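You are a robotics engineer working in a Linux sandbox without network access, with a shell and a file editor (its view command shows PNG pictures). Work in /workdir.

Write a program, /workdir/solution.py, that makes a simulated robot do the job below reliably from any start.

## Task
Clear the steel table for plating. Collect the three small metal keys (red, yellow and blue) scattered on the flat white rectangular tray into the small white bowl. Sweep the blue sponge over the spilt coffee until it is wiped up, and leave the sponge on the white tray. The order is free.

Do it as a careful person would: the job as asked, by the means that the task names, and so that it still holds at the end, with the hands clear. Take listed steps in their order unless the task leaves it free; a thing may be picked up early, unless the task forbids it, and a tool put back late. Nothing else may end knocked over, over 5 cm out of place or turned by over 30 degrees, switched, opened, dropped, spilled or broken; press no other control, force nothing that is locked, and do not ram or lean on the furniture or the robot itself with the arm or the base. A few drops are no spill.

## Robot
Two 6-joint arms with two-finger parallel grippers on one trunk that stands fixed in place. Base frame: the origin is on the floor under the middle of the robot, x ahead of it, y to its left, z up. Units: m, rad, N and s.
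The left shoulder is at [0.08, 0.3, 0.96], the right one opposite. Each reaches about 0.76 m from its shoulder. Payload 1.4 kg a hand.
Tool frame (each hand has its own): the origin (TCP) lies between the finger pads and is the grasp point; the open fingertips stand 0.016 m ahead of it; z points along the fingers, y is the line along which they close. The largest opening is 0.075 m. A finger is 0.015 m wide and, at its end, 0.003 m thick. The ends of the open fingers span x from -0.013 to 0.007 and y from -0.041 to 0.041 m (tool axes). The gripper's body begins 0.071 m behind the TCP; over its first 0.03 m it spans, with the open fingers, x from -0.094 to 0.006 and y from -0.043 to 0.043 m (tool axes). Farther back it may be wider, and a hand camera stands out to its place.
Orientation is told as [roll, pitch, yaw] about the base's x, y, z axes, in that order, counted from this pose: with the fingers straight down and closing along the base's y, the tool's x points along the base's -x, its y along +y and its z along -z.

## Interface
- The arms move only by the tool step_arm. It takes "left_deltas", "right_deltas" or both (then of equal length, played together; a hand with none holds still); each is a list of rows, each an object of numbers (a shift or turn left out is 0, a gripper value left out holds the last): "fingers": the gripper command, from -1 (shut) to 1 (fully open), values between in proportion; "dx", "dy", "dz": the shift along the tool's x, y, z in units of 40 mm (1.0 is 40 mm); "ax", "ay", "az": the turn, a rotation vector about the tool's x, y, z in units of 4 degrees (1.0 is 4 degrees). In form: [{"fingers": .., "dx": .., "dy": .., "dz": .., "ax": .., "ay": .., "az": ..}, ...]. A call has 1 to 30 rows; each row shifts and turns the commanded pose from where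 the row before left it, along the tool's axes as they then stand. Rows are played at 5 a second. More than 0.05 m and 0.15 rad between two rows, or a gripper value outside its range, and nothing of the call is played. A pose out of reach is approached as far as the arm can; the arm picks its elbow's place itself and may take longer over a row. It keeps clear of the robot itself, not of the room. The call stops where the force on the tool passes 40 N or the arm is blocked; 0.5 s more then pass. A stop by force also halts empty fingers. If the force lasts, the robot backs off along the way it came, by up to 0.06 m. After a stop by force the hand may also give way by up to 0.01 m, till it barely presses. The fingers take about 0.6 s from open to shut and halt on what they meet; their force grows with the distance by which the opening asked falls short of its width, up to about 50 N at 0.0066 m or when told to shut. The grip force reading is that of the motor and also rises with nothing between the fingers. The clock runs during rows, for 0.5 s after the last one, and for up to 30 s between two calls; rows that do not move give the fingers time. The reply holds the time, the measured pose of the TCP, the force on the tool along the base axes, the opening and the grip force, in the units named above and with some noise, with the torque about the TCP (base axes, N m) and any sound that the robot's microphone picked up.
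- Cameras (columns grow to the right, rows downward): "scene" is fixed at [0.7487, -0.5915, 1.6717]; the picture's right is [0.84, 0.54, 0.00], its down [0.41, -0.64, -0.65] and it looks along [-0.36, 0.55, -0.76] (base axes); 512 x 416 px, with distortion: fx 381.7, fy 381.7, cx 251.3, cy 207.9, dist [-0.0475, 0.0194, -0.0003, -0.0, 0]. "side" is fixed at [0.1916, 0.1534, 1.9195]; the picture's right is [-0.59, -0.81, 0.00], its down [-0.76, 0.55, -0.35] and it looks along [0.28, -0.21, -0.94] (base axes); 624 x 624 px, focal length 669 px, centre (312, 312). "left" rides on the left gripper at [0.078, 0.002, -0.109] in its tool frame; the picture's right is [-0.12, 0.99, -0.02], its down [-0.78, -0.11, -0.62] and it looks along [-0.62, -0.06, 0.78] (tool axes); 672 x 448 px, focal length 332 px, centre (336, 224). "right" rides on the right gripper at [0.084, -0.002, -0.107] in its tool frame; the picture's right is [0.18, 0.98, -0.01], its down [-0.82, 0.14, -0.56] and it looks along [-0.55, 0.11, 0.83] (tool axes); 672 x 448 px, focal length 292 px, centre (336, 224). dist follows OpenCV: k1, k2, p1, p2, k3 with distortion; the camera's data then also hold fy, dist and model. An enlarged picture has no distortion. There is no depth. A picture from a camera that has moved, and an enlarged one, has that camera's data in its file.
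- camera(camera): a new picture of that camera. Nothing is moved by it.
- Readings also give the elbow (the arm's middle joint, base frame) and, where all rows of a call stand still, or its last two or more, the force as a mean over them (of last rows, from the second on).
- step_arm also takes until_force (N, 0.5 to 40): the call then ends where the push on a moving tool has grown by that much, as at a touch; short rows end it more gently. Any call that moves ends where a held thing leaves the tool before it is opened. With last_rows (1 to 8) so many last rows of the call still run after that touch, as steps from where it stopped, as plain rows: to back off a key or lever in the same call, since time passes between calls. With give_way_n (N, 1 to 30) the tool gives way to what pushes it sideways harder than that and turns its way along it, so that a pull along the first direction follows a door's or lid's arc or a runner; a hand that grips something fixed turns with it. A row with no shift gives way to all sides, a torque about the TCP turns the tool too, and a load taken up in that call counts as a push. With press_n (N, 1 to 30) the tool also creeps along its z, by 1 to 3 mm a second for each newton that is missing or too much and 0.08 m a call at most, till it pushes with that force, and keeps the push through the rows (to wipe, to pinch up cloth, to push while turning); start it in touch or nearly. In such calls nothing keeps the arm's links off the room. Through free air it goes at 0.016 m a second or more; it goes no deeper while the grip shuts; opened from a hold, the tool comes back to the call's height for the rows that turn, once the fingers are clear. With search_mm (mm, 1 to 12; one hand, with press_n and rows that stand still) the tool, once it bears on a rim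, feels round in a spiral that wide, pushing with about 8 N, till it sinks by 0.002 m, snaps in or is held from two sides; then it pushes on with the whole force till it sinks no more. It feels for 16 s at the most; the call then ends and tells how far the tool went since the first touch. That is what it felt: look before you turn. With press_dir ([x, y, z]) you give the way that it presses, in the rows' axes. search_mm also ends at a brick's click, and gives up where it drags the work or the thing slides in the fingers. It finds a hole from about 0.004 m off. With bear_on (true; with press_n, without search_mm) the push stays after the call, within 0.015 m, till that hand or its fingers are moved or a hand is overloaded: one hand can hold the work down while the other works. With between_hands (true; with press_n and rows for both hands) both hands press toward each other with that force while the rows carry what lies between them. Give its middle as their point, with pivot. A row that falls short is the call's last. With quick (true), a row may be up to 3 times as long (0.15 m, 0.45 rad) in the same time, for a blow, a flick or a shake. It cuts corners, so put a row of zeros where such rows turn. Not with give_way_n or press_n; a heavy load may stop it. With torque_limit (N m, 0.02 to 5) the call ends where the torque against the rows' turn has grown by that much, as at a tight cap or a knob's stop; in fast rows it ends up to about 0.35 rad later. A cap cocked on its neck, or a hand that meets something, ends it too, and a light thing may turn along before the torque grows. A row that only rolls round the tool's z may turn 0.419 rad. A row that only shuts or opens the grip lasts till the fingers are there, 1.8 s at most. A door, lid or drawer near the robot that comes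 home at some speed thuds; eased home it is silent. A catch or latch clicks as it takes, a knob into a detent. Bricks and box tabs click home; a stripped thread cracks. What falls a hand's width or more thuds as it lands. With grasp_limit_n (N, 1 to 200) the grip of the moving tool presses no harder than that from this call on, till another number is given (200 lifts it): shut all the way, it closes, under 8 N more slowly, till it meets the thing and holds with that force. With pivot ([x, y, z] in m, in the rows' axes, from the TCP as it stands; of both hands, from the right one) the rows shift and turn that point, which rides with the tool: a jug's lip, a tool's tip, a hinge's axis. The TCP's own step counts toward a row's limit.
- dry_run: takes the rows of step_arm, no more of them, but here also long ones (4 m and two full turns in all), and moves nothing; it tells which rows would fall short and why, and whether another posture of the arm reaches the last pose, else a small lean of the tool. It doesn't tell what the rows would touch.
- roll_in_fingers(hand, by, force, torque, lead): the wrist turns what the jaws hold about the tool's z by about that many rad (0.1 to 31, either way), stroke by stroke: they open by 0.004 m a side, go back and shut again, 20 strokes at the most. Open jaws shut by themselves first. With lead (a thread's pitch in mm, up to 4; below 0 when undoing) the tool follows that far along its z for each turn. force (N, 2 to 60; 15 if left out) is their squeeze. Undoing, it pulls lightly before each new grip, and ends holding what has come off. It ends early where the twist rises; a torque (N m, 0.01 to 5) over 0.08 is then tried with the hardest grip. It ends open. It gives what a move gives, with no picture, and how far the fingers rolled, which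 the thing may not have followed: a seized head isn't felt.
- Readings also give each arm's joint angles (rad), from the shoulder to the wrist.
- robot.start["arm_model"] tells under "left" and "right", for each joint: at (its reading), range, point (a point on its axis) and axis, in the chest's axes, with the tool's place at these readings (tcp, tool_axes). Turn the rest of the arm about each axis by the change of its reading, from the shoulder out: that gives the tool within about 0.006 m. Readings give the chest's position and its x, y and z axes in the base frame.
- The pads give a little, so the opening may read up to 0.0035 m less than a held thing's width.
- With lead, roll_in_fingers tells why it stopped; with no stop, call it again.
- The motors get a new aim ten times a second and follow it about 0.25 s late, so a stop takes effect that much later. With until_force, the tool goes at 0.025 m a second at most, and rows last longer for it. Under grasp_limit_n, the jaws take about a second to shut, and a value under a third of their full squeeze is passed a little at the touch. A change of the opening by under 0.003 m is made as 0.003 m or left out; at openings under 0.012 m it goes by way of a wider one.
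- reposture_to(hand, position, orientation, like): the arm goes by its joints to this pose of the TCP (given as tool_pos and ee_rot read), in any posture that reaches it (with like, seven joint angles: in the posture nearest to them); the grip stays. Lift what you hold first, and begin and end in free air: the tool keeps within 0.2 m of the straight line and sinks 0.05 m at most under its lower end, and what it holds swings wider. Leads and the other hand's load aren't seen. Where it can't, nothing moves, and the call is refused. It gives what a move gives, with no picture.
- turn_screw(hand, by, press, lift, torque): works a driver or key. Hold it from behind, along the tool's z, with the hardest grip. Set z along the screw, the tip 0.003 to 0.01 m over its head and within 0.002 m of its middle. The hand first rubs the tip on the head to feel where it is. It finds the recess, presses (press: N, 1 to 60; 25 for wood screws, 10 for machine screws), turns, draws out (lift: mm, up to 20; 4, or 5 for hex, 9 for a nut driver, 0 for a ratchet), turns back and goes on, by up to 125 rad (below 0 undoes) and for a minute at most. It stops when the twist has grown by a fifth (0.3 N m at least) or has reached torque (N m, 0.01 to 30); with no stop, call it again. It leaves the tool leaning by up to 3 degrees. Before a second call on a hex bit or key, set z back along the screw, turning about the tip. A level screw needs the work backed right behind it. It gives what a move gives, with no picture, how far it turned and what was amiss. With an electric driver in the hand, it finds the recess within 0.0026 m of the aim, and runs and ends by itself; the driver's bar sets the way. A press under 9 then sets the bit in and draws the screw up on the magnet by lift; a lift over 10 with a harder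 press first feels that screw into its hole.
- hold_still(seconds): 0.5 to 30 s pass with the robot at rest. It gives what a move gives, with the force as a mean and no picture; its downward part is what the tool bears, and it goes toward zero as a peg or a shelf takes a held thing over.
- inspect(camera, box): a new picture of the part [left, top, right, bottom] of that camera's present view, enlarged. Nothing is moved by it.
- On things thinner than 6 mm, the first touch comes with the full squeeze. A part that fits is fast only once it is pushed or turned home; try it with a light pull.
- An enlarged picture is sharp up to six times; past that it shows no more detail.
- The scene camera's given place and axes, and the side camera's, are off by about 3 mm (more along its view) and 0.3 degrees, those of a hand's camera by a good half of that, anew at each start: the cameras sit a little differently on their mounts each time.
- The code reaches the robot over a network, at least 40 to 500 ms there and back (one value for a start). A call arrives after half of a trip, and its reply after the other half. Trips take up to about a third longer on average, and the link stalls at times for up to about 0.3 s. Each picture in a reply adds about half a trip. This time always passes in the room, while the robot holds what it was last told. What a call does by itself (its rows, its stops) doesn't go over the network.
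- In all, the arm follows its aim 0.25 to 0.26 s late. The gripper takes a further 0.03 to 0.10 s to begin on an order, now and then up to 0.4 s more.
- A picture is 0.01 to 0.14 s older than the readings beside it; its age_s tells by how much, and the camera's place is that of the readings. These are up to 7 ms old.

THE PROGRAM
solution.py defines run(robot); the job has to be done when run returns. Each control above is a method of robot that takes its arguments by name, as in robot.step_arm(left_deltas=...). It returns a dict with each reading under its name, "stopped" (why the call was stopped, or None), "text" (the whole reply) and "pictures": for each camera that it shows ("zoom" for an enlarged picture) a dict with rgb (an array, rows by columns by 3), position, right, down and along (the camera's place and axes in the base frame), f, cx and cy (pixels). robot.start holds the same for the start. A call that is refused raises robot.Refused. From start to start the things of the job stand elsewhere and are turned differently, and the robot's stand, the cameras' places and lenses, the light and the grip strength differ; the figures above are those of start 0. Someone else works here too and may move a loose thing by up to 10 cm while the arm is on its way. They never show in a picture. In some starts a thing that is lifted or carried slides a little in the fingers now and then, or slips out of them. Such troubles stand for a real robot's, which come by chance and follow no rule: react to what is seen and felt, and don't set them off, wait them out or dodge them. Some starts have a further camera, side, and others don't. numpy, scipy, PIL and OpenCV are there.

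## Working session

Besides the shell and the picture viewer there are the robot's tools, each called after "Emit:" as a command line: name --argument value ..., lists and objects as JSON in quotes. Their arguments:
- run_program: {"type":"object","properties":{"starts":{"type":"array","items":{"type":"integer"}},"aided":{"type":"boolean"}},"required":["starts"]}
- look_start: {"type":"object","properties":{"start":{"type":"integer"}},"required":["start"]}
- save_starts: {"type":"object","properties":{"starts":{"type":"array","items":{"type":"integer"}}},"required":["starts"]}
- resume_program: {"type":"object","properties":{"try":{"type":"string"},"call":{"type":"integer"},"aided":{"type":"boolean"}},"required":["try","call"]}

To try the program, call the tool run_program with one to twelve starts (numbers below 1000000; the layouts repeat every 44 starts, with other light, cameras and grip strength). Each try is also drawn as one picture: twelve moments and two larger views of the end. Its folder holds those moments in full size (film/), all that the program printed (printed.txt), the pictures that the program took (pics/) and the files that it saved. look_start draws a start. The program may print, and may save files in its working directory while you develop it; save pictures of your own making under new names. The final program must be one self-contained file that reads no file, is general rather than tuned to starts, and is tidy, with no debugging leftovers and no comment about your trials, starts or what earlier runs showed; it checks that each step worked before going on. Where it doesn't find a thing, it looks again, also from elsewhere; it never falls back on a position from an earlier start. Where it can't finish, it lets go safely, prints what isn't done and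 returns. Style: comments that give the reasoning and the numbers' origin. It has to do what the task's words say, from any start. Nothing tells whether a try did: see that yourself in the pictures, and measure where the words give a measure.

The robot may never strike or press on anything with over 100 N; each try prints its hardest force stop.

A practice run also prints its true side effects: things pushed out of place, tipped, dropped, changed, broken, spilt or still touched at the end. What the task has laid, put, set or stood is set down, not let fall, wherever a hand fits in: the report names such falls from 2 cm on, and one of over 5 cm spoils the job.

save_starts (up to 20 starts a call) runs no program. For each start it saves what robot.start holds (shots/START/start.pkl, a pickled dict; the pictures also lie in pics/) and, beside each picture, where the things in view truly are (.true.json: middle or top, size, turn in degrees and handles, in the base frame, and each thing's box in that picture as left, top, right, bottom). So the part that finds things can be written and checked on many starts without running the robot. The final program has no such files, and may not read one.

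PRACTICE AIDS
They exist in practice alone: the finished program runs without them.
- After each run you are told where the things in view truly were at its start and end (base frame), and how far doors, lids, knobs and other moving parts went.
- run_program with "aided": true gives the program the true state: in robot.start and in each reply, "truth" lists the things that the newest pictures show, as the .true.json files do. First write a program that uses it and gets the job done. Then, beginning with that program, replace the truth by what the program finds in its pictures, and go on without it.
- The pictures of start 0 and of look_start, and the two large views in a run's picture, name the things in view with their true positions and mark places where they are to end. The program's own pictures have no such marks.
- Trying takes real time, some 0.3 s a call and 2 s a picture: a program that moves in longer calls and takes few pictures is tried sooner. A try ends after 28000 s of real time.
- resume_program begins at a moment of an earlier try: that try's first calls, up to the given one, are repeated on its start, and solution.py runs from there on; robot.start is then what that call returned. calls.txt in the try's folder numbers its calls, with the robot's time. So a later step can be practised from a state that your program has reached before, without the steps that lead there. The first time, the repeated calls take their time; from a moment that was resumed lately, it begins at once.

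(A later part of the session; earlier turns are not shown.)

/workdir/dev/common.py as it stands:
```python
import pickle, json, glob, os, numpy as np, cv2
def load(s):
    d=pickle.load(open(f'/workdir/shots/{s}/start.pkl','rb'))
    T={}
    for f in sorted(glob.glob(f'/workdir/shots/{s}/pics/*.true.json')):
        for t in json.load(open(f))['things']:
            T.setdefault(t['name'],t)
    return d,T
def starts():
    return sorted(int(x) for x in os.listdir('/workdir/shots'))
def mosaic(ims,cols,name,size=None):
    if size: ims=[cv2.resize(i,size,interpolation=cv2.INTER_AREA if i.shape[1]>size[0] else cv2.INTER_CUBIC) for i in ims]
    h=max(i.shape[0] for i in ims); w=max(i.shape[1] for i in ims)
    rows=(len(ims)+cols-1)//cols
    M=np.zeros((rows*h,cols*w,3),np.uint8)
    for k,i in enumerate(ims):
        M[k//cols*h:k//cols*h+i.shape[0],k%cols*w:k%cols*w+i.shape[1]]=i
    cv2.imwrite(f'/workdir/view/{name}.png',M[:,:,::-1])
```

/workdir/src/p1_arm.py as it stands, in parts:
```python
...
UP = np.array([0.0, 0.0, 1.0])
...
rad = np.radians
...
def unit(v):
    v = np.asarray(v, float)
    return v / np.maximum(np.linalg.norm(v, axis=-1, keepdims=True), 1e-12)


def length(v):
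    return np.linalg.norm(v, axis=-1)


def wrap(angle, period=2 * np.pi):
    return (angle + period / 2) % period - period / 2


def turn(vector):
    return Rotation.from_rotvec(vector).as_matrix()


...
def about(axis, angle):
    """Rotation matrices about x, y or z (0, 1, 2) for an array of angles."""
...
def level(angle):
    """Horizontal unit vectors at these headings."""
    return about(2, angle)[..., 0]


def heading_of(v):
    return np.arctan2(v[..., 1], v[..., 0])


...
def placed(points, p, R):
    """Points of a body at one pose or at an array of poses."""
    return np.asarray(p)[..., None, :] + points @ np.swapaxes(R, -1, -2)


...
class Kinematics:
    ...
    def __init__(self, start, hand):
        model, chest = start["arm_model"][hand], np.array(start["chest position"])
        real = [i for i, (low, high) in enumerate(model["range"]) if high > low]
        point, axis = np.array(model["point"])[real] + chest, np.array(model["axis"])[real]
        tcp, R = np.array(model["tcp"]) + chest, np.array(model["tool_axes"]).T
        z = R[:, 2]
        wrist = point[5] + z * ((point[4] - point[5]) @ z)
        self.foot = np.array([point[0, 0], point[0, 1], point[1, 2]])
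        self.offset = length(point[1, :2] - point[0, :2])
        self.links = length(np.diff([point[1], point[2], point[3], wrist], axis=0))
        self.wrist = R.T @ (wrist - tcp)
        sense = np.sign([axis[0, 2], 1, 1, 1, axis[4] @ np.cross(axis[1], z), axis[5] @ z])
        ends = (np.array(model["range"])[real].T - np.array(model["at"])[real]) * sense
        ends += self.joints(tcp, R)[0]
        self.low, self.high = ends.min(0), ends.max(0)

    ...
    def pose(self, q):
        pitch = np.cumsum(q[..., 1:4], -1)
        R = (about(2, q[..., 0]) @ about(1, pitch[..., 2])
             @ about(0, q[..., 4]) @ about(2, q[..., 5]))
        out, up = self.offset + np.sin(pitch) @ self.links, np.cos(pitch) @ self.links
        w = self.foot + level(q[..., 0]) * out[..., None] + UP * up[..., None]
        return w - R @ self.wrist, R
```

View /workdir/view/z.png

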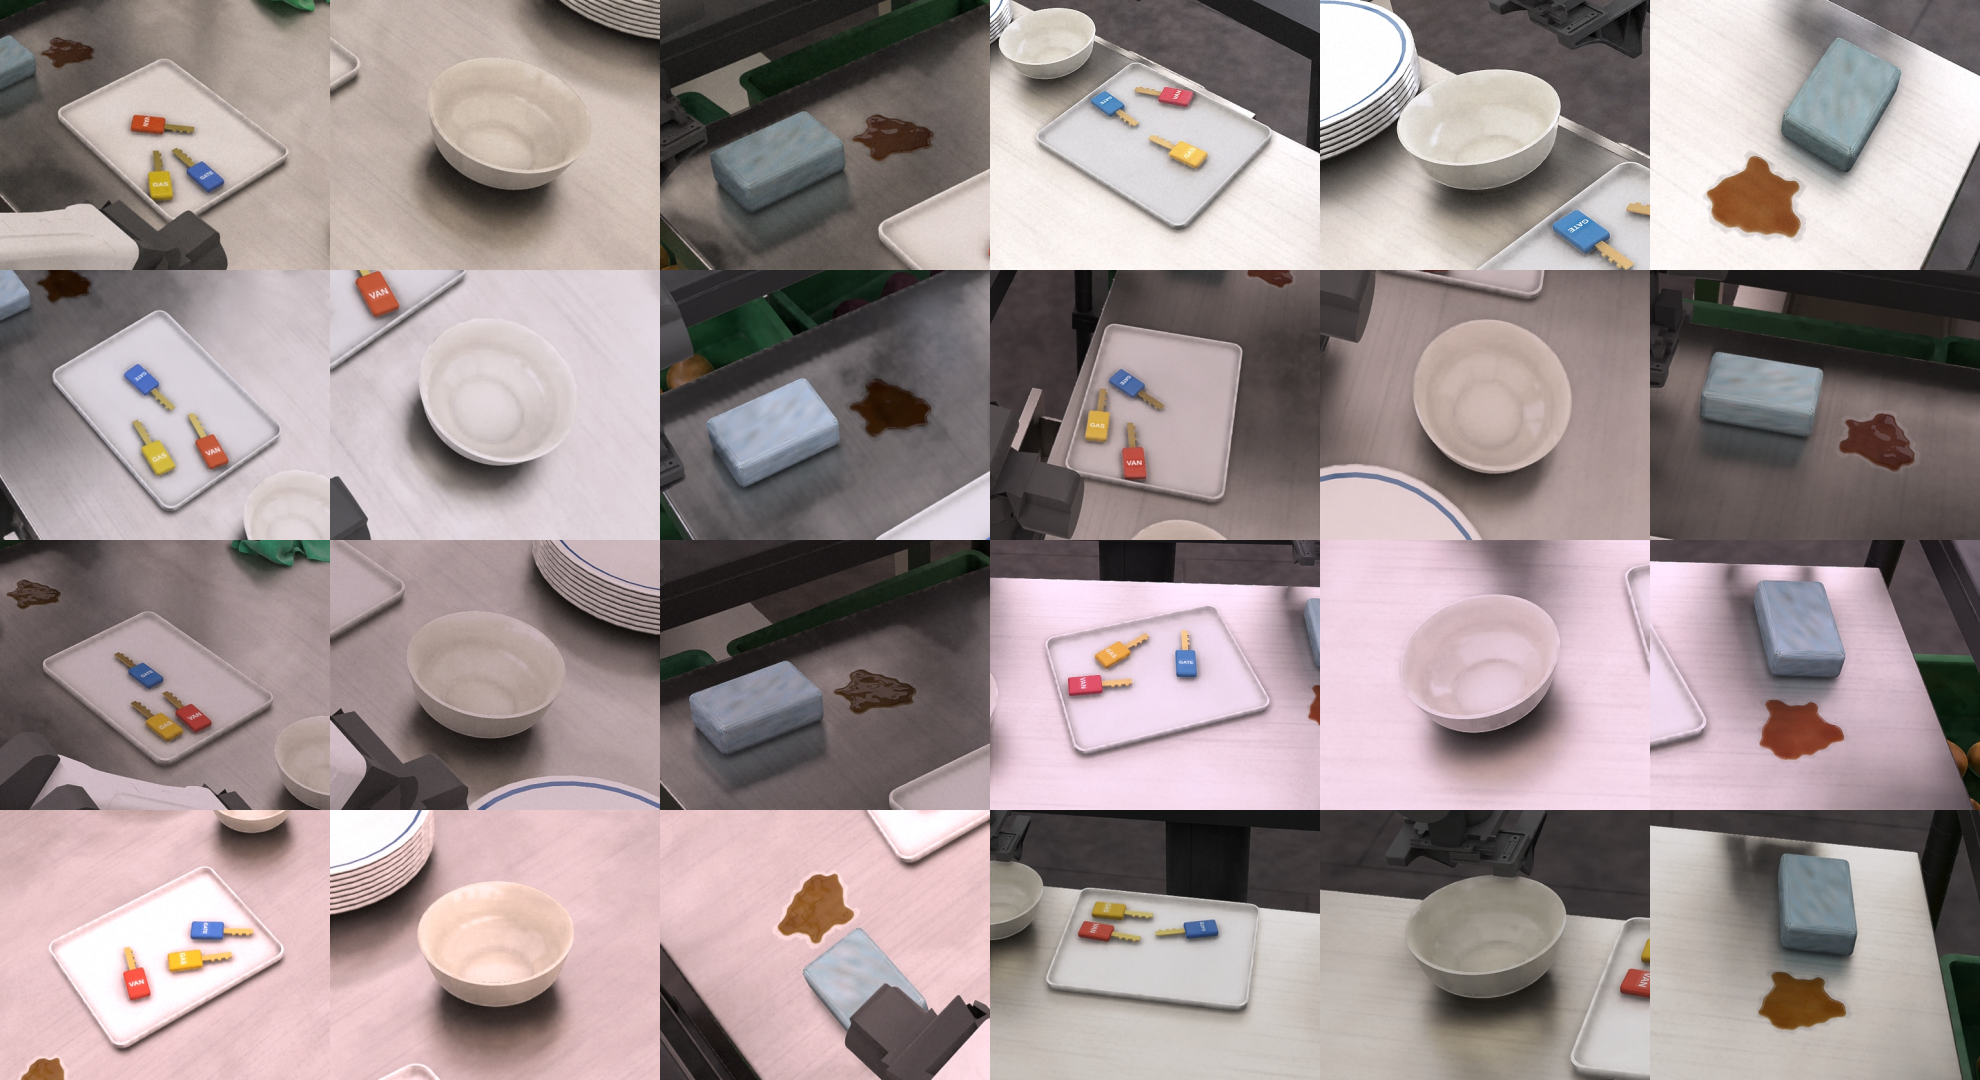

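View /workdir/view/z2.png

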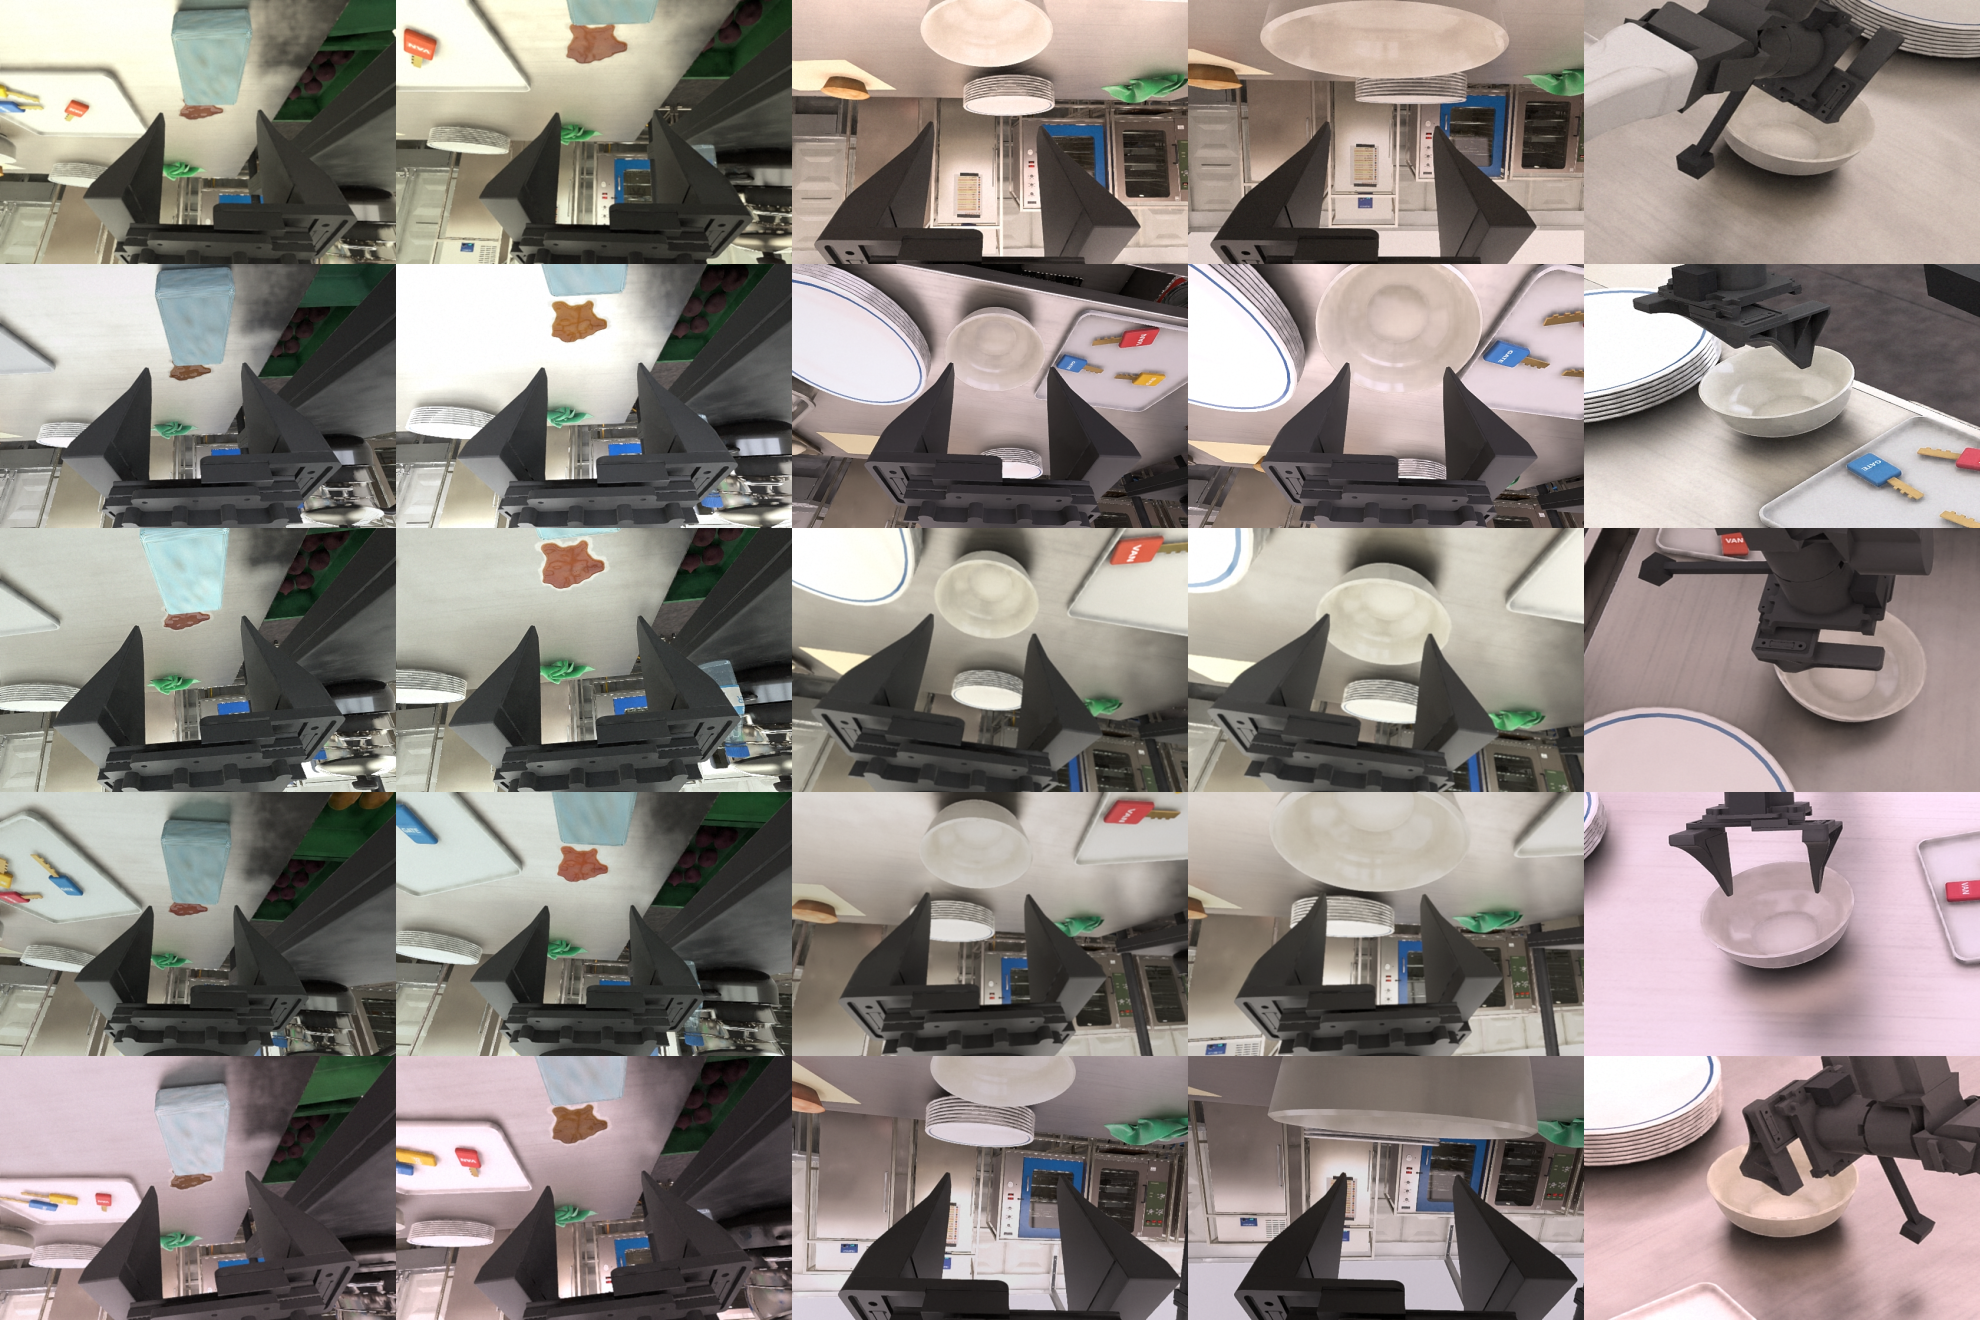

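```bash
cd /workdir && cat > src/p2_vision.py <<'E'


# ------------------------------------------------------------------ pictures

def ramp(x, low, high):
    return np.clip((x - low) / (high - low), 0, 1)


def white_of(rgb):
    """A camera's colour cast: steel, floor and robot are grey and fill its view."""
    pixels = rgb[::3, ::3].reshape(-1, 3).astype(np.float32)
    top = pixels.max(1)
    grey = pixels[(top > 45) & (top < 248) & (np.ptp(pixels, axis=1) < 0.3 * top)]
    if not len(grey):
        return np.ones(3, np.float32)
    return np.median(grey / grey.mean(1, keepdims=True), 0)


class Picture:
    """One picture with its camera, freed of the colour cast."""

    def __init__(self, camera, data, white):
        self.camera = camera
        self.p = np.array(data["position"], float)
        self.R = np.stack([data["right"], data["down"], data["along"]], 1)
        self.f = np.array([data["f"], data.get("fy", data["f"])])
        self.centre = np.array([data["cx"], data["cy"]]) - 0.5  # pixel middles
        self.dist = np.array(data.get("dist", np.zeros(5)), float)
        rgb = cv2.GaussianBlur(data["rgb"].astype(np.float32), (0, 0), 0.8)
        # All channels are cut at one level, so that overexposed steel stays grey.
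        self.rgb = np.minimum(rgb / white, 255 / white.max()).astype(np.float32)
        self.hue, self.saturation, self.value = cv2.split(
            cv2.cvtColor(self.rgb, cv2.COLOR_RGB2HSV))
        self.clear = np.ones(self.hue.shape, np.float32)  # 0 where the robot hides the view

    def project(self, points):
        """Pixels of points, and the pixels per metre at each."""
        d = (points - self.p) @ self.R
        depth = np.maximum(d[..., 2:], 0.005)
        xy = d[..., :2] / depth
        r2 = np.minimum((xy**2).sum(-1, keepdims=True), 1.5)
        xy = xy * (1 + self.dist[0] * r2 + self.dist[1] * r2**2)
        return self.centre + self.f * xy, self.f[0] / depth[..., 0]

    def tint(self, hue, spread, low, high):
        """From 0 to 1: how far each pixel has this hue, saturated from `low` up."""
        off = np.abs(wrap(self.hue - hue, 360))
        return (ramp(off, spread + 5, spread - 5) * ramp(self.saturation, low, high)
                * ramp(self.value, 20, 40)).astype(np.float32)

    def shows(self, points):
        """For each point, whether it is in the frame and not behind the robot."""
        return sample(self.clear, self.project(np.atleast_2d(points))[0][None])[0] > 0.9


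def sample(image, pixels):
    return cv2.remap(image, np.clip(pixels, -1e4, 1e4).astype(np.float32), None, cv2.INTER_LINEAR)


class TopView:
    """A square of a horizontal plane, resampled from a picture; rows run along x."""

    def __init__(self, picture, centre, radius, step):
        count = int(radius / step)
        ticks = np.arange(-count, count + 1) * step
        x, y = np.meshgrid(ticks, ticks, indexing="ij")
        self.points = centre + np.stack([x, y, 0 * x], -1)
        self.pixels, scale = picture.project(self.points)
        self.blur = np.clip(0.35 * step * scale[count, count], 0.1, 2.0)
        self.clear = sample(picture.clear, self.pixels) > 0.9

    def of(self, image):
        return sample(cv2.GaussianBlur(image, (0, 0), self.blur), self.pixels)


def correlate(image, kernel):
    return cv2.filter2D(image.astype(np.float32), -1, kernel.astype(np.float32),
                        borderType=cv2.BORDER_CONSTANT)


def disc(radius):
    return cv2.getStructuringElement(cv2.MORPH_ELLIPSE, (2 * radius + 1, 2 * radius + 1))


def ring_round(mask, inner, outer):
    mask = mask.astype(np.uint8)
    return cv2.dilate(mask, disc(outer)) > cv2.dilate(mask, disc(inner))


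def peak_along(score):
    """Per row: the place of the highest score, to a fraction of a column, and that score."""
    at = np.clip(score.argmax(1), 1, score.shape[1] - 2)
    a, b, c = (score[np.arange(len(score)), at + k] for k in (-1, 0, 1))
    return at + np.clip(0.5 * (c - a) / np.maximum(2 * b - a - c, 1e-6), -1, 1), b


# -------------------------------------------------------------------- shapes

def box(x, y, z, rounding=0.0):
    """A rounded box: the middles of its eight corner balls, and their radius."""
    spans = [(low + rounding, high - rounding) for low, high in (x, y, z)]
    return np.array(list(itertools.product(*spans))), rounding


class Solid:
    """A coloured thing of convex parts, known by its silhouette."""

    def __init__(self, parts, tints, step, yaws, roughness, ragged=()):
        self.parts, self.tints, self.ragged = parts, tints, list(ragged)
        self.step, self.yaws, self.roughness = step, yaws, roughness
        self.height = parts[0][0][:, 2].mean()
        self.radius = max(length(c[:, :2]).max() + r for c, r in parts)

    def layers(self, picture, view):
        return [view.of(picture.tint(*tint)) * view.clear for tint in self.tints]

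    def kernels(self, yaw, sight):
        """Per part: its colour inside the silhouette counts for, round it against."""
        half = int(1.5 * self.radius / self.step) + 6
        masks = []
        for corners, rounding in self.parts:
            points = corners @ about(2, yaw).T
            points = points[:, :2] - (points[:, 2:] - self.height) * sight[:2] / min(sight[2], -0.3)
            cells = np.round(points[:, ::-1] / self.step + half).astype(np.int32)
            mask = np.zeros((2 * half + 1,) * 2, np.uint8)
            cv2.fillConvexPoly(mask, cv2.convexHull(cells), 1)
            masks.append(cv2.dilate(mask, disc(int(rounding / self.step))) > 0)
        rings = [ring_round(mask, 1, 4) & ~np.any(masks, 0) for mask in masks]
        shares = np.sqrt([mask.sum() for mask in masks])
        return [share / shares.sum() * (mask / mask.sum() - ring / ring.sum())
                for share, mask, ring in zip(shares, masks, rings)]

    def silhouette(self, picture, p, R):
        """Points every 2 mm: on the body, in the picture, and the outward direction there."""
        hulls, found = [], []
        for corners, rounding in self.parts + self.ragged:
            pixels, scale = picture.project(placed(corners, p, R))
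            order = cv2.convexHull(pixels.astype(np.float32), returnPoints=False)[:, 0]
            along = unit(np.roll(pixels[order], -1, 0) - pixels[order])
            normals = np.stack([along[:, 1], -along[:, 0]], 1)
            bounds = (normals * pixels[order]).sum(1) + (rounding + 0.001) * scale[order]
            hulls.append((corners[order], normals, bounds))
        for index, (_, rounding) in enumerate(self.parts):
            corners, normals, _ = hulls[index]
            for a, b, normal in zip(corners, np.roll(corners, -1, 0), normals):
                count = int(length(b - a) / 0.002) + 1
                body = a + (b - a) * (np.arange(count)[:, None] + 0.5) / count
                pixels, scale = picture.project(placed(body, p, R))
                pixels = pixels + normal * rounding * scale[:, None]
                free = np.ones(count, bool)
                for _, other_normals, bounds in hulls[:index] + hulls[index + 1:]:
                    free &= (pixels @ other_normals.T - bounds).max(1) > 1
                found.append((body[free], pixels[free], np.tile(normal, (free.sum(), 1))))
        return [np.concatenate(column) for column in zip(*found)]

    def inside(self, picture):
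        return np.max([picture.tint(*tint) for tint in self.tints], 0)

    def edges(self, picture, p, R, reach):
        """Per outline point: how many pixels farther out the picture shows the edge."""
        body, pixels, normals = self.silhouette(picture, p, R)
        limit = np.minimum(reach * picture.project(placed(body, p, R))[1] + 2, 60)
        count = int(limit.max()) + 3
        ticks = np.arange(-count, count + 1)
        line = pixels[:, None] + ticks[:, None] * normals[:, None]
        inside, rgb = sample(self.inside(picture), line), sample(picture.rgb, line)
        clear = sample(picture.clear, line) > 0.9
        clear = clear[:, :-6] & clear[:, 6:]
        # The edge is the steepest change of colour across which the tint is lost.
        score = length(rgb[:, 4:-2] - rgb[:, 2:-4]) * ramp(inside[:, :-6] - inside[:, 6:], 0, 0.8)
        at, strength = peak_along(score * clear * (np.abs(ticks[3:-3]) < limit[:, None]))
        return body, normals, at + ticks[3], clear[:, count - 3], strength > 3


class Rim:
    """A white thing on bright steel, known by its rim: a rectangle with round corners."""

    def __init__(self, half_x, half_y, corner, height, yaws):
        self.core, self.corner = np.array([half_x, half_y]) - corner, corner
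        self.height, self.yaws = height, yaws
        self.radius, self.step, self.roughness = length(self.core) + corner, 0.002, 0.0012
        angles = (np.arange(72) + 0.5) * np.pi / 36
        loop = level(angles) * corner + np.sign(level(angles)) * [*self.core, 0]
        loop = np.vstack([loop, loop[:1]])
        run = np.r_[0, np.cumsum(length(np.diff(loop, axis=0)))]
        ticks = np.linspace(0, run[-1], int(run[-1] / 0.003), endpoint=False)
        self.points = np.stack([np.interp(ticks, run, c) for c in loop.T], 1) + UP * height
        self.normals = np.cross(unit(np.roll(self.points, -1, 0) - np.roll(self.points, 1, 0)), UP)

    def beyond(self, local):
        """How far points lie outside the rim's line, seen from above."""
        d = np.abs(local[..., :2]) - self.core
        return length(np.maximum(d, 0)) + np.minimum(d.max(-1), 0) - self.corner

    def layers(self, picture, view):
        """Edge directions as doubled angles; faint edges count nearly as much as strong."""
        shade = np.log(view.of(picture.rgb).mean(2) + 10)
        gx, gy = np.gradient(shade)
        clear = cv2.erode(view.clear.astype(np.uint8), disc(2))
        weight = clear / (gx**2 + gy**2 + 0.012**2)  # the brushing's streaks stay under 1 %
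        return [cv2.GaussianBlur(g * weight, (0, 0), 0.8) for g in (gx**2 - gy**2, 2 * gx * gy)]

    def kernels(self, yaw, sight):
        half = int(self.radius / self.step) + 2
        cells = np.round((self.points @ about(2, yaw).T)[:, :2] / self.step).astype(int) + half
        angles = 2 * (heading_of(self.normals) + yaw)
        kernels = np.zeros((2, 2 * half + 1, 2 * half + 1))
        for kernel, values in zip(kernels, (np.cos(angles), np.sin(angles))):
            np.add.at(kernel, tuple(cells.T), values / len(cells))
        return kernels

    def edges(self, picture, p, R, reach):
        """As Solid.edges; the rim's top is a line lighter than the shade 3 mm to either side."""
        step, side = 0.0005, 6
        count = int((reach + 0.001) / step) + side
        ticks = np.arange(-count, count + 1) * step
        across = self.points[:, None] + ticks[:, None] * self.normals[:, None]
        line = picture.project(p + across @ R.T)[0]
        shade = cv2.GaussianBlur(np.log(sample(picture.rgb, line).mean(2) + 10), (0, 0), 1.2)
        clear = sample(picture.clear, line) > 0.9
        clear = clear[:, :-2 * side] & clear[:, 2 * side:]
        rises = [np.clip(shade[:, side:-side] - beside, -0.1, 0.1) for beside
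                 in (shade[:, :-2 * side], shade[:, 2 * side:])]
        score = (rises[0] + rises[1] + 2 * np.minimum(*rises)) * clear
        at, strength = peak_along(cv2.GaussianBlur(score, (7, 1), 1.5))
        along = unit(np.roll(line[:, count], -1, 0) - np.roll(line[:, count], 1, 0))
        normals = np.stack([along[:, 1], -along[:, 0]], 1)
        per_tick = ((line[:, count + 1] - line[:, count]) * normals).sum(1)
        return (self.points, normals, (at + side - count) * per_tick,
                clear[:, count - side], strength > 0.015)


def search(picture, shape, centre, radius, count=1):
    """The likeliest (score, place, yaw) of a shape standing at the height of `centre`."""
    middle = centre + UP * shape.height
    view = TopView(picture, middle, radius + shape.radius, shape.step)
    layers = shape.layers(picture, view)
    best, best_yaw = np.full(view.clear.shape, -1.0), np.zeros(view.clear.shape)
    for yaw in shape.yaws:
        score = sum(map(correlate, layers, shape.kernels(yaw, unit(middle - picture.p))))
        best_yaw[score > best] = yaw
        best = np.maximum(best, score)
    best[length(view.points - middle) > radius] = -1
    found = []
    for _ in range(count):
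        cell = np.unravel_index(best.argmax(), best.shape)
        found.append((best[cell], view.points[cell] - UP * shape.height, best_yaw[cell]))
        best[length(view.points - view.points[cell]) < shape.radius] = -1
    return found


class Match:
    """A shape's pose fitted to the edges in one picture (robust Gauss-Newton).

    `spread` is the covariance (shift, then turn) of the first guess. `shown` is
    the share of the outline in free view, `agrees` the share of that with an edge
    on it, and `weight` the inverse covariance of the pose from this picture alone.
    """

    def __init__(self, picture, shape, p, R, spread, reach=0.008):
        prior, moved = np.linalg.inv(spread), np.zeros(6)
        for reach in reach * np.array([1, 0.7, 0.5, 0.35, 0.3]):
            body, normals, miss, shown, found = shape.edges(picture, p, R, reach)
            arms = body @ R.T
            pixels, scale = picture.project(p + arms)
            slope = np.stack([((picture.project(p + arms + d)[0] - pixels) * normals).sum(1)
                              for d in np.eye(3) * 1e-5], 1) / 1e-5
            J = np.hstack([slope, np.cross(arms, slope)])
            noise = np.hypot(0.4, shape.roughness * length(slope))
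            step = np.zeros(6)
            for tolerance in (reach * scale, 0.5 * reach * scale, 3 * noise, 2 * noise, 2 * noise):
                rest = miss - J @ step
                # Neighbouring edge points err together: eight count as one.
                w = (shown & found) / (1 + (rest / tolerance)**2)**2 / noise**2 / 8
                self.weight = J.T @ (J * w[:, None])
                step = np.linalg.solve(self.weight + prior, J.T @ (w * miss) - prior @ moved)
            p, R, moved = p + step[:3], turn(step[3:]) @ R, moved + step
        rest = miss - J @ step
        self.p, self.R, self.pull = p, R, J.T @ (w * rest)
        self.shown = shown.mean()
        self.agrees = (shown & found & (np.abs(rest) < 2.5 * noise)).sum() / max(shown.sum(), 1)


# Sizes in metres, as measured on enlarged pictures. A key's origin lies under the
# middle of its head and its x runs along the blade; the blade's teeth are left out.
# A tint is a hue and its spread in degrees, and the saturations at which it begins
# and is full; the spreads leave room for the shifts of colour and light.
KEY_TINTS = {"red key": (0, 24, 0.25, 0.5), "yellow key": (50, 22, 0.2, 0.5),
             "blue key": (215, 28, 0.3, 0.5)}
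BRASS, PALE_BLUE, COFFEE = (45, 25, 0.12, 0.35), (200, 45, 0.05, 0.16), (22, 32, 0.17, 0.33)
KEYS = tuple(KEY_TINTS)
HEAD = np.array([0.045, 0.028, 0.0095])
BLADE_END = 0.0625
SPONGE = np.array([0.11, 0.07, 0.035])
TRAY_FLOOR = 0.004
KEY_PARTS = [box((-HEAD[0] / 2, HEAD[0] / 2), (-HEAD[1] / 2, HEAD[1] / 2), (0, HEAD[2]), 0.003),
             box((0.02, BLADE_END), (-0.0042, 0.0042), (0.0033, 0.006))]
KEY_TEETH = box((0.034, 0.058), (-0.0068, -0.003), (0.0033, 0.006))
SHAPES = {name: Solid(KEY_PARTS, [tint, BRASS], 0.0015, rad(np.arange(0, 360, 8)), 0.0003,
                      [KEY_TEETH]) for name, tint in KEY_TINTS.items()}
SHAPES["sponge"] = Solid([box((-SPONGE[0] / 2, SPONGE[0] / 2), (-SPONGE[1] / 2, SPONGE[1] / 2),
                              (0, SPONGE[2]), 0.004)],
                         [PALE_BLUE], 0.003, rad(np.arange(-90, 90, 7.5)), 0.0007)
SHAPES["tray"] = Rim(0.098, 0.128, 0.012, 0.012, rad(np.arange(-90, 90, 2)))
SHAPES["bowl"] = Rim(0.0675, 0.0675, 0.0675, 0.056, [0.0])
E
cat > dev/mk.sh <<'E'
#!/bin/bash
cd /workdir; cat src/p*.py > dev/sol.py
E
chmod +x dev/mk.sh; dev/mk.sh; cd dev; cat > t1.py <<'E'
from common import *; from sol import *; from explib import pose
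import sys,time
np.set_printoptions(precision=1,suppress=True,linewidth=220,floatmode='fixed')
NAMES={'red key':'van key','yellow key':'gas key','blue key':'gate key','sponge':'blue sponge','tray':'flat white tray','bowl':'soup bowl'}
def true(T,n):
    t=T[NAMES[n]]; c=np.array(t['centre']); zt=T['flat white tray']['foot_top_z'][0]
    if 'key' in n:
        a=rad(t['yaw']+90); return c-level(a)*.02-UP*.0045,a
    if n=='sponge':
        k=np.array(t['corners']); return np.r_[c[:2],zt],heading_of(k[0]-k[3]+k[1]-k[2])
    return np.r_[c[:2],zt],rad(t['yaw'])*(n=='tray')
if __name__=='__main__':
  for s in (1,2,5,11,13,17,18,21,22,25,26,31):
    L=pickle.load(open(f'../runs/005_start{s}/log.pkl','rb')); st=L[0][1]; T={t['name']:t for t in st['truth']}
    W={c:white_of(p['rgb']) for c,p in st['pictures'].items()}
    for ci,c in ((-1,'scene'),):
        g=lambda tag:Picture(c,[list(r['pictures'].values())[0] for t,r,_ in L if t==tag][ci],W[c])
        o=[]
        for tag,n in [('ztray',k) for k in KEYS]+[('ztray','tray'),('zbowl','bowl'),('zbowl2','bowl'),('zsponge','sponge')]:
            pic=g(tag); p,a=true(T,n); r=search(pic,SHAPES[n],p,0.12,2); sc,q,b=r[0]
            m=Match(pic,SHAPES[n],q,about(2,b),np.diag([.01,.01,.0001,.001,.001,.2])**2)
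            o.append('%s %.2f/%.2f %s %.0f %.2f'%(n[:2],sc,r[1][0],(m.p-p)[:2]*1e3,np.degrees(wrap(heading_of(m.R[:,0])-a)),m.agrees))
        print(s,' | '.join(o))
E
time python3 t1.py
```

```text
1 re 0.79/0.30 [ 4.4 -2.1] 0 0.98 | ye 0.85/0.32 [ 4.1 -2.4] -1 0.78 | bl 0.75/0.31 [ 5.2 -2.0] 0 0.84 | tr 0.79/-1.00 [-16.8 -24.1] 1 0.62 | bo 0.56/0.46 [ 5.6 -1.9] 0 0.85 | bo 0.47/0.40 [ 6.8 -6.9] 0 0.82 | sp 0.74/0.37 [ 3.9 -2.5] 0 0.86
2 re 0.78/0.30 [ 3.6 -1.3] -1 0.92 | ye 0.83/0.27 [ 3.0 -1.1] -1 0.97 | bl 0.73/0.26 [4.3 0.5] 0 0.89 | tr 0.83/-1.00 [ 3.3 -0.5] -0 0.99 | bo 0.70/0.39 [4.9 2.6] 0 1.00 | bo 0.60/0.33 [4.5 2.5] 0 0.93 | sp 0.89/0.32 [ 2.3 -0.9] 0 0.98
5 re 0.75/0.28 [ 3.9 -1.9] -0 0.84 | ye 0.82/0.28 [ 3.7 -1.9] -0 0.88 | bl 0.72/0.27 [ 4.4 -1.8] -1 0.75 | tr 0.81/-1.00 [10.7  2.5] 4 0.47 | bo 0.70/0.50 [ 4.6 -0.7] -0 1.00 | bo 0.53/0.30 [4.3 0.1] -0 0.88 | sp 0.98/0.29 [ 4.7 -1.6] 0 0.99
11 re 0.80/0.30 [2.0 3.5] -1 0.94 | ye 0.85/0.32 [1.1 3.2] -1 0.87 | bl 0.79/0.30 [1.4 2.8] -1 0.97 | tr 0.87/-1.00 [-13.9   0.8] 0 0.80 | bo 0.57/0.17 [1.2 3.3] -0 0.99 | bo 0.38/0.33 [ -7.3 -14.8] -0 0.21 | sp 0.83/0.19 [0.7 1.5] -0 0.98
13 re 0.68/0.28 [-5.4 -2.9] -0 1.00 | ye 0.81/0.24 [-5.6 -3.0] 1 0.86 | bl 0.70/0.28 [-6.3 -3.1] -1 0.97 | tr 0.79/-1.00 [-6.2 -3.2] 0 1.00 | bo 0.72/0.23 [-3.4 -2.9] 0 1.00 | bo 0.45/0.23 [ 35.0 -13.1] 0 0.27 | sp 0.86/0.21 [-8.9 -0.3] 0 0.99
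17 re 0.83/0.28 [-4.8 -5.1] -1 0.95 | ye 0.80/0.31 [-5.8 -4.5] -2 0.79 | bl 0.70/0.31 [-5.7 -5.3] -1 0.91 | tr 0.83/-1.00 [18.1 -5.6] 0 0.47 | bo 0.76/0.37 [-1.8 -6.7] 0 0.96 | bo 0.64/0.33 [-2.2 -5.9] -0 0.96 | sp 0.86/0.40 [-7.2 -2.0] 0 0.98
18 re 0.73/0.29 [4.5 1.8] -0 0.92 | ye 0.83/0.26 [4.4 1.3] -0 0.89 | bl 0.73/0.30 [4.6 2.0] -1 0.76 | tr 0.82/-1.00 [5.1 1.4] 0 1.00 | bo 0.71/0.16 [4.3 0.2] 0 1.00 | bo 0.45/0.28 [56.8 -9.1] 0 0.24 | sp 0.78/0.38 [5.4 3.9] 0 0.79
21 re 0.78/0.25 [-16.6  -2.5] 0 0.86 | ye 0.82/0.27 [-16.7  -5.2] -1 0.57 | bl 0.72/0.30 [-17.9  -4.7] -0 0.86 | tr 0.83/-1.00 [-18.1  -5.5] 0 1.00 | bo 0.69/0.36 [-17.7  -3.5] 0 1.00 | bo 0.47/0.32 [-70.2 -45.4] 0 0.20 | sp 0.77/0.36 [-19.2  -6.9] -1 0.77
22 re 0.77/0.31 [-1.8 -2.6] -1 0.95 | ye 0.84/0.29 [-1.9 -2.8] 0 0.84 | bl 0.69/0.32 [-2.0 -3.0] 0 0.99 | tr 0.85/-1.00 [19.1  4.0] 0 0.47 | bo 0.70/0.44 [-0.1 -3.1] -0 0.87 | bo 0.61/0.27 [ 0.1 -2.1] -0 0.62 | sp 0.88/0.36 [-2.8 -2.1] -0 0.91
25 re 0.78/0.29 [-6.4  7.4] -1 0.98 | ye 0.87/0.30 [-7.6  8.5] -0 0.93 | bl 0.78/0.32 [-6.5  8.1] -1 0.83 | tr 0.83/-1.00 [-6.8  8.0] 0 1.00 | bo 0.73/0.43 [-8.8 11.2] -0 1.00 | bo 0.64/0.31 [-7.2 95.5] 0 0.99 | sp 0.94/0.30 [-7.0  7.0] 0 1.00
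26 re 0.75/0.32 [-5.6  4.9] -0 0.92 | ye 0.84/0.30 [-5.5  5.9] -0 0.77 | bl 0.76/0.32 [-5.5  5.2] -1 0.88 | tr 0.70/-1.00 [-6.3  4.7] -0 1.00 | bo 0.71/0.41 [-7.1  7.8] -0 1.00 | bo 0.50/0.32 [-6.9  6.8] -0 0.80 | sp 0.61/0.29 [-5.9  3.6] -0 0.73
31 re 0.81/0.30 [1.3 2.6] -1 0.91 | ye 0.84/0.32 [1.2 2.6] 0 0.93 | bl 0.75/0.29 [1.0 2.9] -2 0.94 | tr 0.83/-1.00 [23.8  1.2] -0 0.45 | bo 0.75/0.40 [1.8 2.8] -0 0.85 | bo 0.65/0.39 [1.4 2.9] -0 0.82 | sp 0.86/0.43 [1.7 3.5] -0 0.86
real	0m21.578s
user	0m21.212s
sys	0m0.171s
```

```bash
cd /workdir/dev; cat > g.py <<'E'
from t1 import *
def draw(im,pic,shape,p,R,reach=0.003):
    body,N,miss,shown,found=shape.edges(pic,p,R,reach)
    uv=shape.silhouette(pic,p,R)[1] if hasattr(shape,'silhouette') else pic.project(placed(body,p,R))[0]
    for u,n,m,s,f in zip(uv,N,miss,shown,found):
        cv2.circle(im,tuple(int(x) for x in np.round(np.clip(u,-1e4,1e4))),0,(0,255,0) if s else (255,255,0),-1)
        if f and s: cv2.circle(im,tuple(int(x) for x in np.round(u+n*m)),0,(255,0,0),-1)
if __name__=='__main__':
  ims=[]
  for s in (17,22):
    L=pickle.load(open(f'../runs/005_start{s}/log.pkl','rb')); st=L[0][1]; T={t['name']:t for t in st['truth']}
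    d=[list(r['pictures'].values())[0] for t,r,_ in L if t=='ztray'][-1]; pic=Picture('scene',d,white_of(st['pictures']['scene']['rgb']))
    p,a=true(T,'tray'); sc,q,b=search(pic,SHAPES['tray'],p,0.12)[0]; print(sc,(q-p)*1e3,b-a)
    im=d['rgb'].copy(); draw(im,pic,SHAPES['tray'],q,about(2,b),0.008); ims.append(im)
  mosaic(ims,2,'z')
E
python3 g.py; cp g.py draw.py
```

```text
0.8320660591125488 [12.0  2.0  0.0] 0.0
0.8469753265380859 [14.0 -6.0  0.0] 0.0
```

View /workdir/view/z.png

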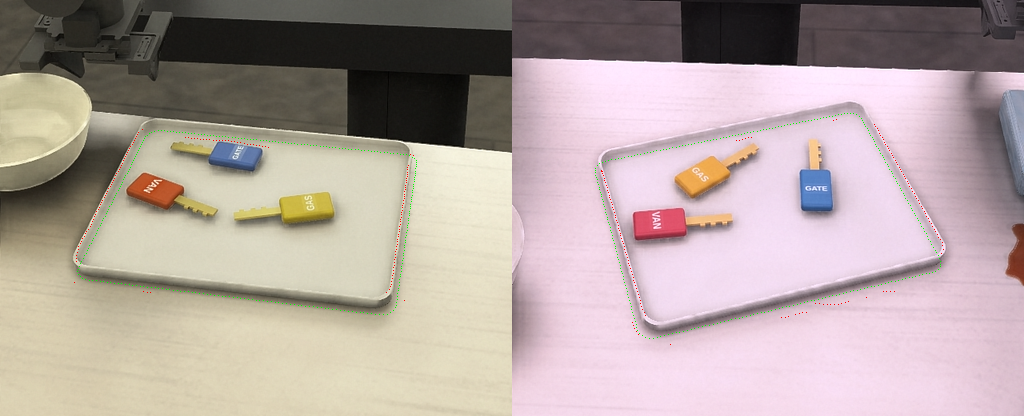

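```bash
cd /workdir && python3 - <<'E'
p='src/p2_vision.py'; s=open(p).read()
a=s.index('        """Edge directions as doubled'); b=s.index('    def kernels(self, yaw, sight):\n        half = int(self.radius')
s=s[:a]+'''        """Directions (as doubled angles) of edges and of thin light lines, faint or strong."""
        shade = np.log(view.of(picture.rgb).mean(2) + 10)
        gx, gy = np.gradient(shade)
        xx, yy, xy = (cv2.Sobel(shade, -1, *order) / 4 for order in ((0, 2), (2, 0), (1, 1)))
        clear = cv2.erode(view.clear.astype(np.uint8), disc(2))
        # The streaks of brushed steel stay under about 1 % and so count for little.
        edge = 0.5 * clear / (gx**2 + gy**2 + 0.012**2)
        line = 0.8 * clear * (xx + yy < 0) / np.sqrt((xx - yy)**2 + 4 * xy**2 + 0.025**2)
        return [cv2.GaussianBlur(layer, (0, 0), 0.7) for layer in
                ((gx**2 - gy**2) * edge - (xx - yy) * line, 2 * gx * gy * edge - 2 * xy * line)]

'''+s[b:]
s=s.replace('''class Rim:''','''def finger(side, gap, stations):
    """Corners of one finger in tool axes, at the given rows of FINGER."""
    return np.array([(x, side * (gap / 2 + y), z) for z, back, front, thickness in FINGER[stations]
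                     for x in (back, front) for y in (0, thickness)])


class FingerTips(Solid):
    """The dark ends of the two fingers, in tool axes."""

    def __init__(self, gap):
        super().__init__([(finger(side, gap, [0, 1]), 0.0) for side in (-1, 1)], [], 0, [], 0.0003)

    def inside(self, picture):
        darkest = cv2.erode(picture.value, disc(5))
        return ramp(picture.value - darkest, 50, 15) * (darkest < 110)


class Rim:''')
s=s.replace('''# Sizes in metres, as measured''','''# A finger as the hand cameras show it, from its tip back. Each row: z, the least and
# the greatest x there, and the thickness.
FINGER = np.array([(0.016, -0.005, 0.004, 0.002), (-0.012, -0.024, 0.0075, 0.008),
                   (-0.035, -0.040, 0.010, 0.016), (-0.066, -0.062, 0.014, 0.036)])

# Sizes in metres, as measured''')
s=s.replace("self.agrees = (shown & found & (np.abs(rest) < 2.5 * noise)).sum() / max(shown.sum(), 1)","near = np.abs(rest) < 2 * noise + 0.0005 * scale\n        self.agrees = (shown & found & near).sum() / max(shown.sum(), 1)")
open(p,'w').write(s)
E
dev/mk.sh; cd dev; python3 t1.py | cut -d'|' -f3-5; cat > g.py <<'E'
from t1 import *; from draw import draw
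import sol
ims=[]; A=[]
for s in (1,2,5,11,13,17,18,21,22,25,26,31):
    L=pickle.load(open(f'../runs/005_start{s}/log.pkl','rb')); st=L[0][1]; o=[]
    for i,(t,r,_) in enumerate(L):
        if t in ('hsponge','hstain','hkeys'):
            h=list(r['pictures'])[0]; d=r['pictures'][h]; pic=Picture(h,d,white_of(st['pictures'][h]['rgb'])); p,R=pose(L[i-1][1],h)
            sh=FingerTips(0.075); m=Match(pic,sh,p,R,np.diag([.002]*3+[.003]*3)**2,0.005)
            o.append('%s %s %.2f'%(h[0],R.T@(m.p-p)*1e3,m.agrees)); A.append(R.T@(m.p-p)*1e3)
            if len(o)==1 and len(ims)<4: 
                im=d['rgb'].copy(); draw(im,pic,sh,m.p,m.R); u=pic.project(p)[0].astype(int); ims.append(cv2.resize(im[u[1]-70:u[1]+70,u[0]-140:u[0]+140],None,fx=3,fy=3,interpolation=0))
    print(s,*o)
print(np.mean(A,0),np.std(A,0))
mosaic(ims,2,'z')
E
python3 g.py
```

```text
 bl 0.75/0.31 [ 5.2 -2.0] 0 0.84 | tr 0.84/-1.00 [ 5.2 -2.1] 1 0.97 | bo 0.63/0.32 [ 5.6 -1.9] 0 0.84 
 bl 0.73/0.26 [4.3 0.5] 0 0.89 | tr 0.94/-1.00 [ 3.3 -0.5] -0 0.99 | bo 0.92/0.30 [4.9 2.6] 0 1.00 
 bl 0.72/0.27 [ 4.4 -1.8] -1 0.75 | tr 0.89/-1.00 [ 3.9 -1.7] -0 1.00 | bo 0.86/0.35 [ 4.6 -0.7] -0 1.00 
 bl 0.79/0.30 [1.4 2.8] -1 0.98 | tr 0.96/-1.00 [1.3 2.5] 1 1.00 | bo 0.68/0.17 [1.2 3.3] -0 0.99 
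 bl 0.70/0.28 [-6.3 -3.1] -1 0.98 | tr 0.96/-1.00 [-6.2 -3.2] 0 1.00 | bo 0.86/0.14 [-3.4 -2.9] 0 1.00 
 bl 0.70/0.31 [-5.7 -5.3] -1 0.91 | tr 0.82/-1.00 [-5.0 -4.2] 0 0.97 | bo 0.90/0.28 [-1.8 -6.7] 0 0.96 
 bl 0.73/0.30 [4.6 2.0] -1 0.76 | tr 0.92/-1.00 [5.1 1.5] 0 1.00 | bo 0.88/0.14 [4.3 0.2] 0 1.00 
 bl 0.72/0.30 [-17.9  -4.7] -0 0.88 | tr 0.96/-1.00 [-18.1  -5.5] 0 1.00 | bo 0.83/0.30 [-17.7  -3.5] 0 1.00 
 bl 0.69/0.32 [-2.0 -3.0] 0 0.99 | tr 0.79/-1.00 [19.2  4.0] 0 0.47 | bo 0.74/0.29 [-0.1 -3.2] -0 0.87 
 bl 0.78/0.32 [-6.5  8.1] -1 0.84 | tr 0.89/-1.00 [-6.8  8.0] 0 1.00 | bo 0.91/0.28 [-8.8 11.2] -0 1.00 
 bl 0.76/0.32 [-5.5  5.2] -1 0.90 | tr 0.85/-1.00 [-6.3  4.7] -0 1.00 | bo 0.82/0.29 [-7.1  7.8] -0 1.00 
 bl 0.75/0.29 [1.0 2.9] -2 0.97 | tr 0.88/-1.00 [0.8 2.2] -0 0.99 | bo 0.84/0.26 [1.8 2.8] -0 0.85 
1 l [-0.8 -2.1  0.6] 0.56 l [-0.9 -2.1  0.6] 0.59 l [ 0.1 -1.6  0.0] 0.40 r [-1.1 -0.0  2.4] 0.57
2 l [ 3.1  0.9 -1.1] 0.55 l [ 3.1  1.1 -1.4] 0.51 l [ 3.3  0.8 -1.1] 0.50 r [-3.0 -0.8  0.4] 0.62
5 l [-2.4 -2.4  1.6] 0.58 l [-2.5 -2.5  1.9] 0.59 l [-2.0 -2.6  1.7] 0.56 r [ 0.8 -0.4 -2.0] 0.61
11 l [-2.8 -2.6  3.1] 0.59 l [-2.7 -2.4  2.8] 0.53 l [-2.5 -2.3  3.1] 0.57 r [ 1.2 -0.1 -0.9] 0.55
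13 l [ 2.0 -1.9  1.1] 0.57 l [ 1.8 -2.0  1.4] 0.56 l [ 2.5 -1.2  1.3] 0.52 r [ 0.3 -1.1 -0.8] 0.56
17 l [-1.1 -0.9 -0.4] 0.54 l [-1.0 -0.8 -0.5] 0.56 l [-1.1 -0.6 -0.5] 0.53 r [ 0.6 -0.1 -0.1] 0.57
18 l [-0.7 -1.6  0.4] 0.54 l [-0.6 -1.4  0.2] 0.52 l [-0.9 -1.5 -0.1] 0.55 r [ 2.2  0.5 -2.0] 0.57
21 l [-2.2 -4.0  0.7] 0.48 l [-1.3 -2.9 -0.4] 0.43 l [-1.3 -3.3  0.6] 0.42 r [ 1.2  0.6 -0.6] 0.53
22 l [-1.6 -3.5  2.2] 0.59 l [-1.6 -3.3  2.0] 0.57 l [-1.5 -3.5  2.2] 0.55 r [-0.1  1.9  1.9] 0.59
25 l [ 2.0 -0.6 -2.3] 0.57 l [ 2.2 -0.2 -2.8] 0.53 l [ 2.2  0.0 -2.5] 0.53 l [ 1.9 -0.4 -2.8] 0.60
26 l [-1.9 -2.8  0.6] 0.58 l [-1.7 -3.0  0.0] 0.53 l [-1.5 -2.7  0.2] 0.52 r [ 1.1 -0.1  0.5] 0.40
31 l [-1.3  1.3  1.0] 0.57 l [-1.2  1.3  1.0] 0.59 l [-1.9  0.9  2.0] 0.41 r [-0.0 -0.7 -0.4] 0.58
[-0.3 -1.2  0.3] [1.8 1.5 1.5]
```

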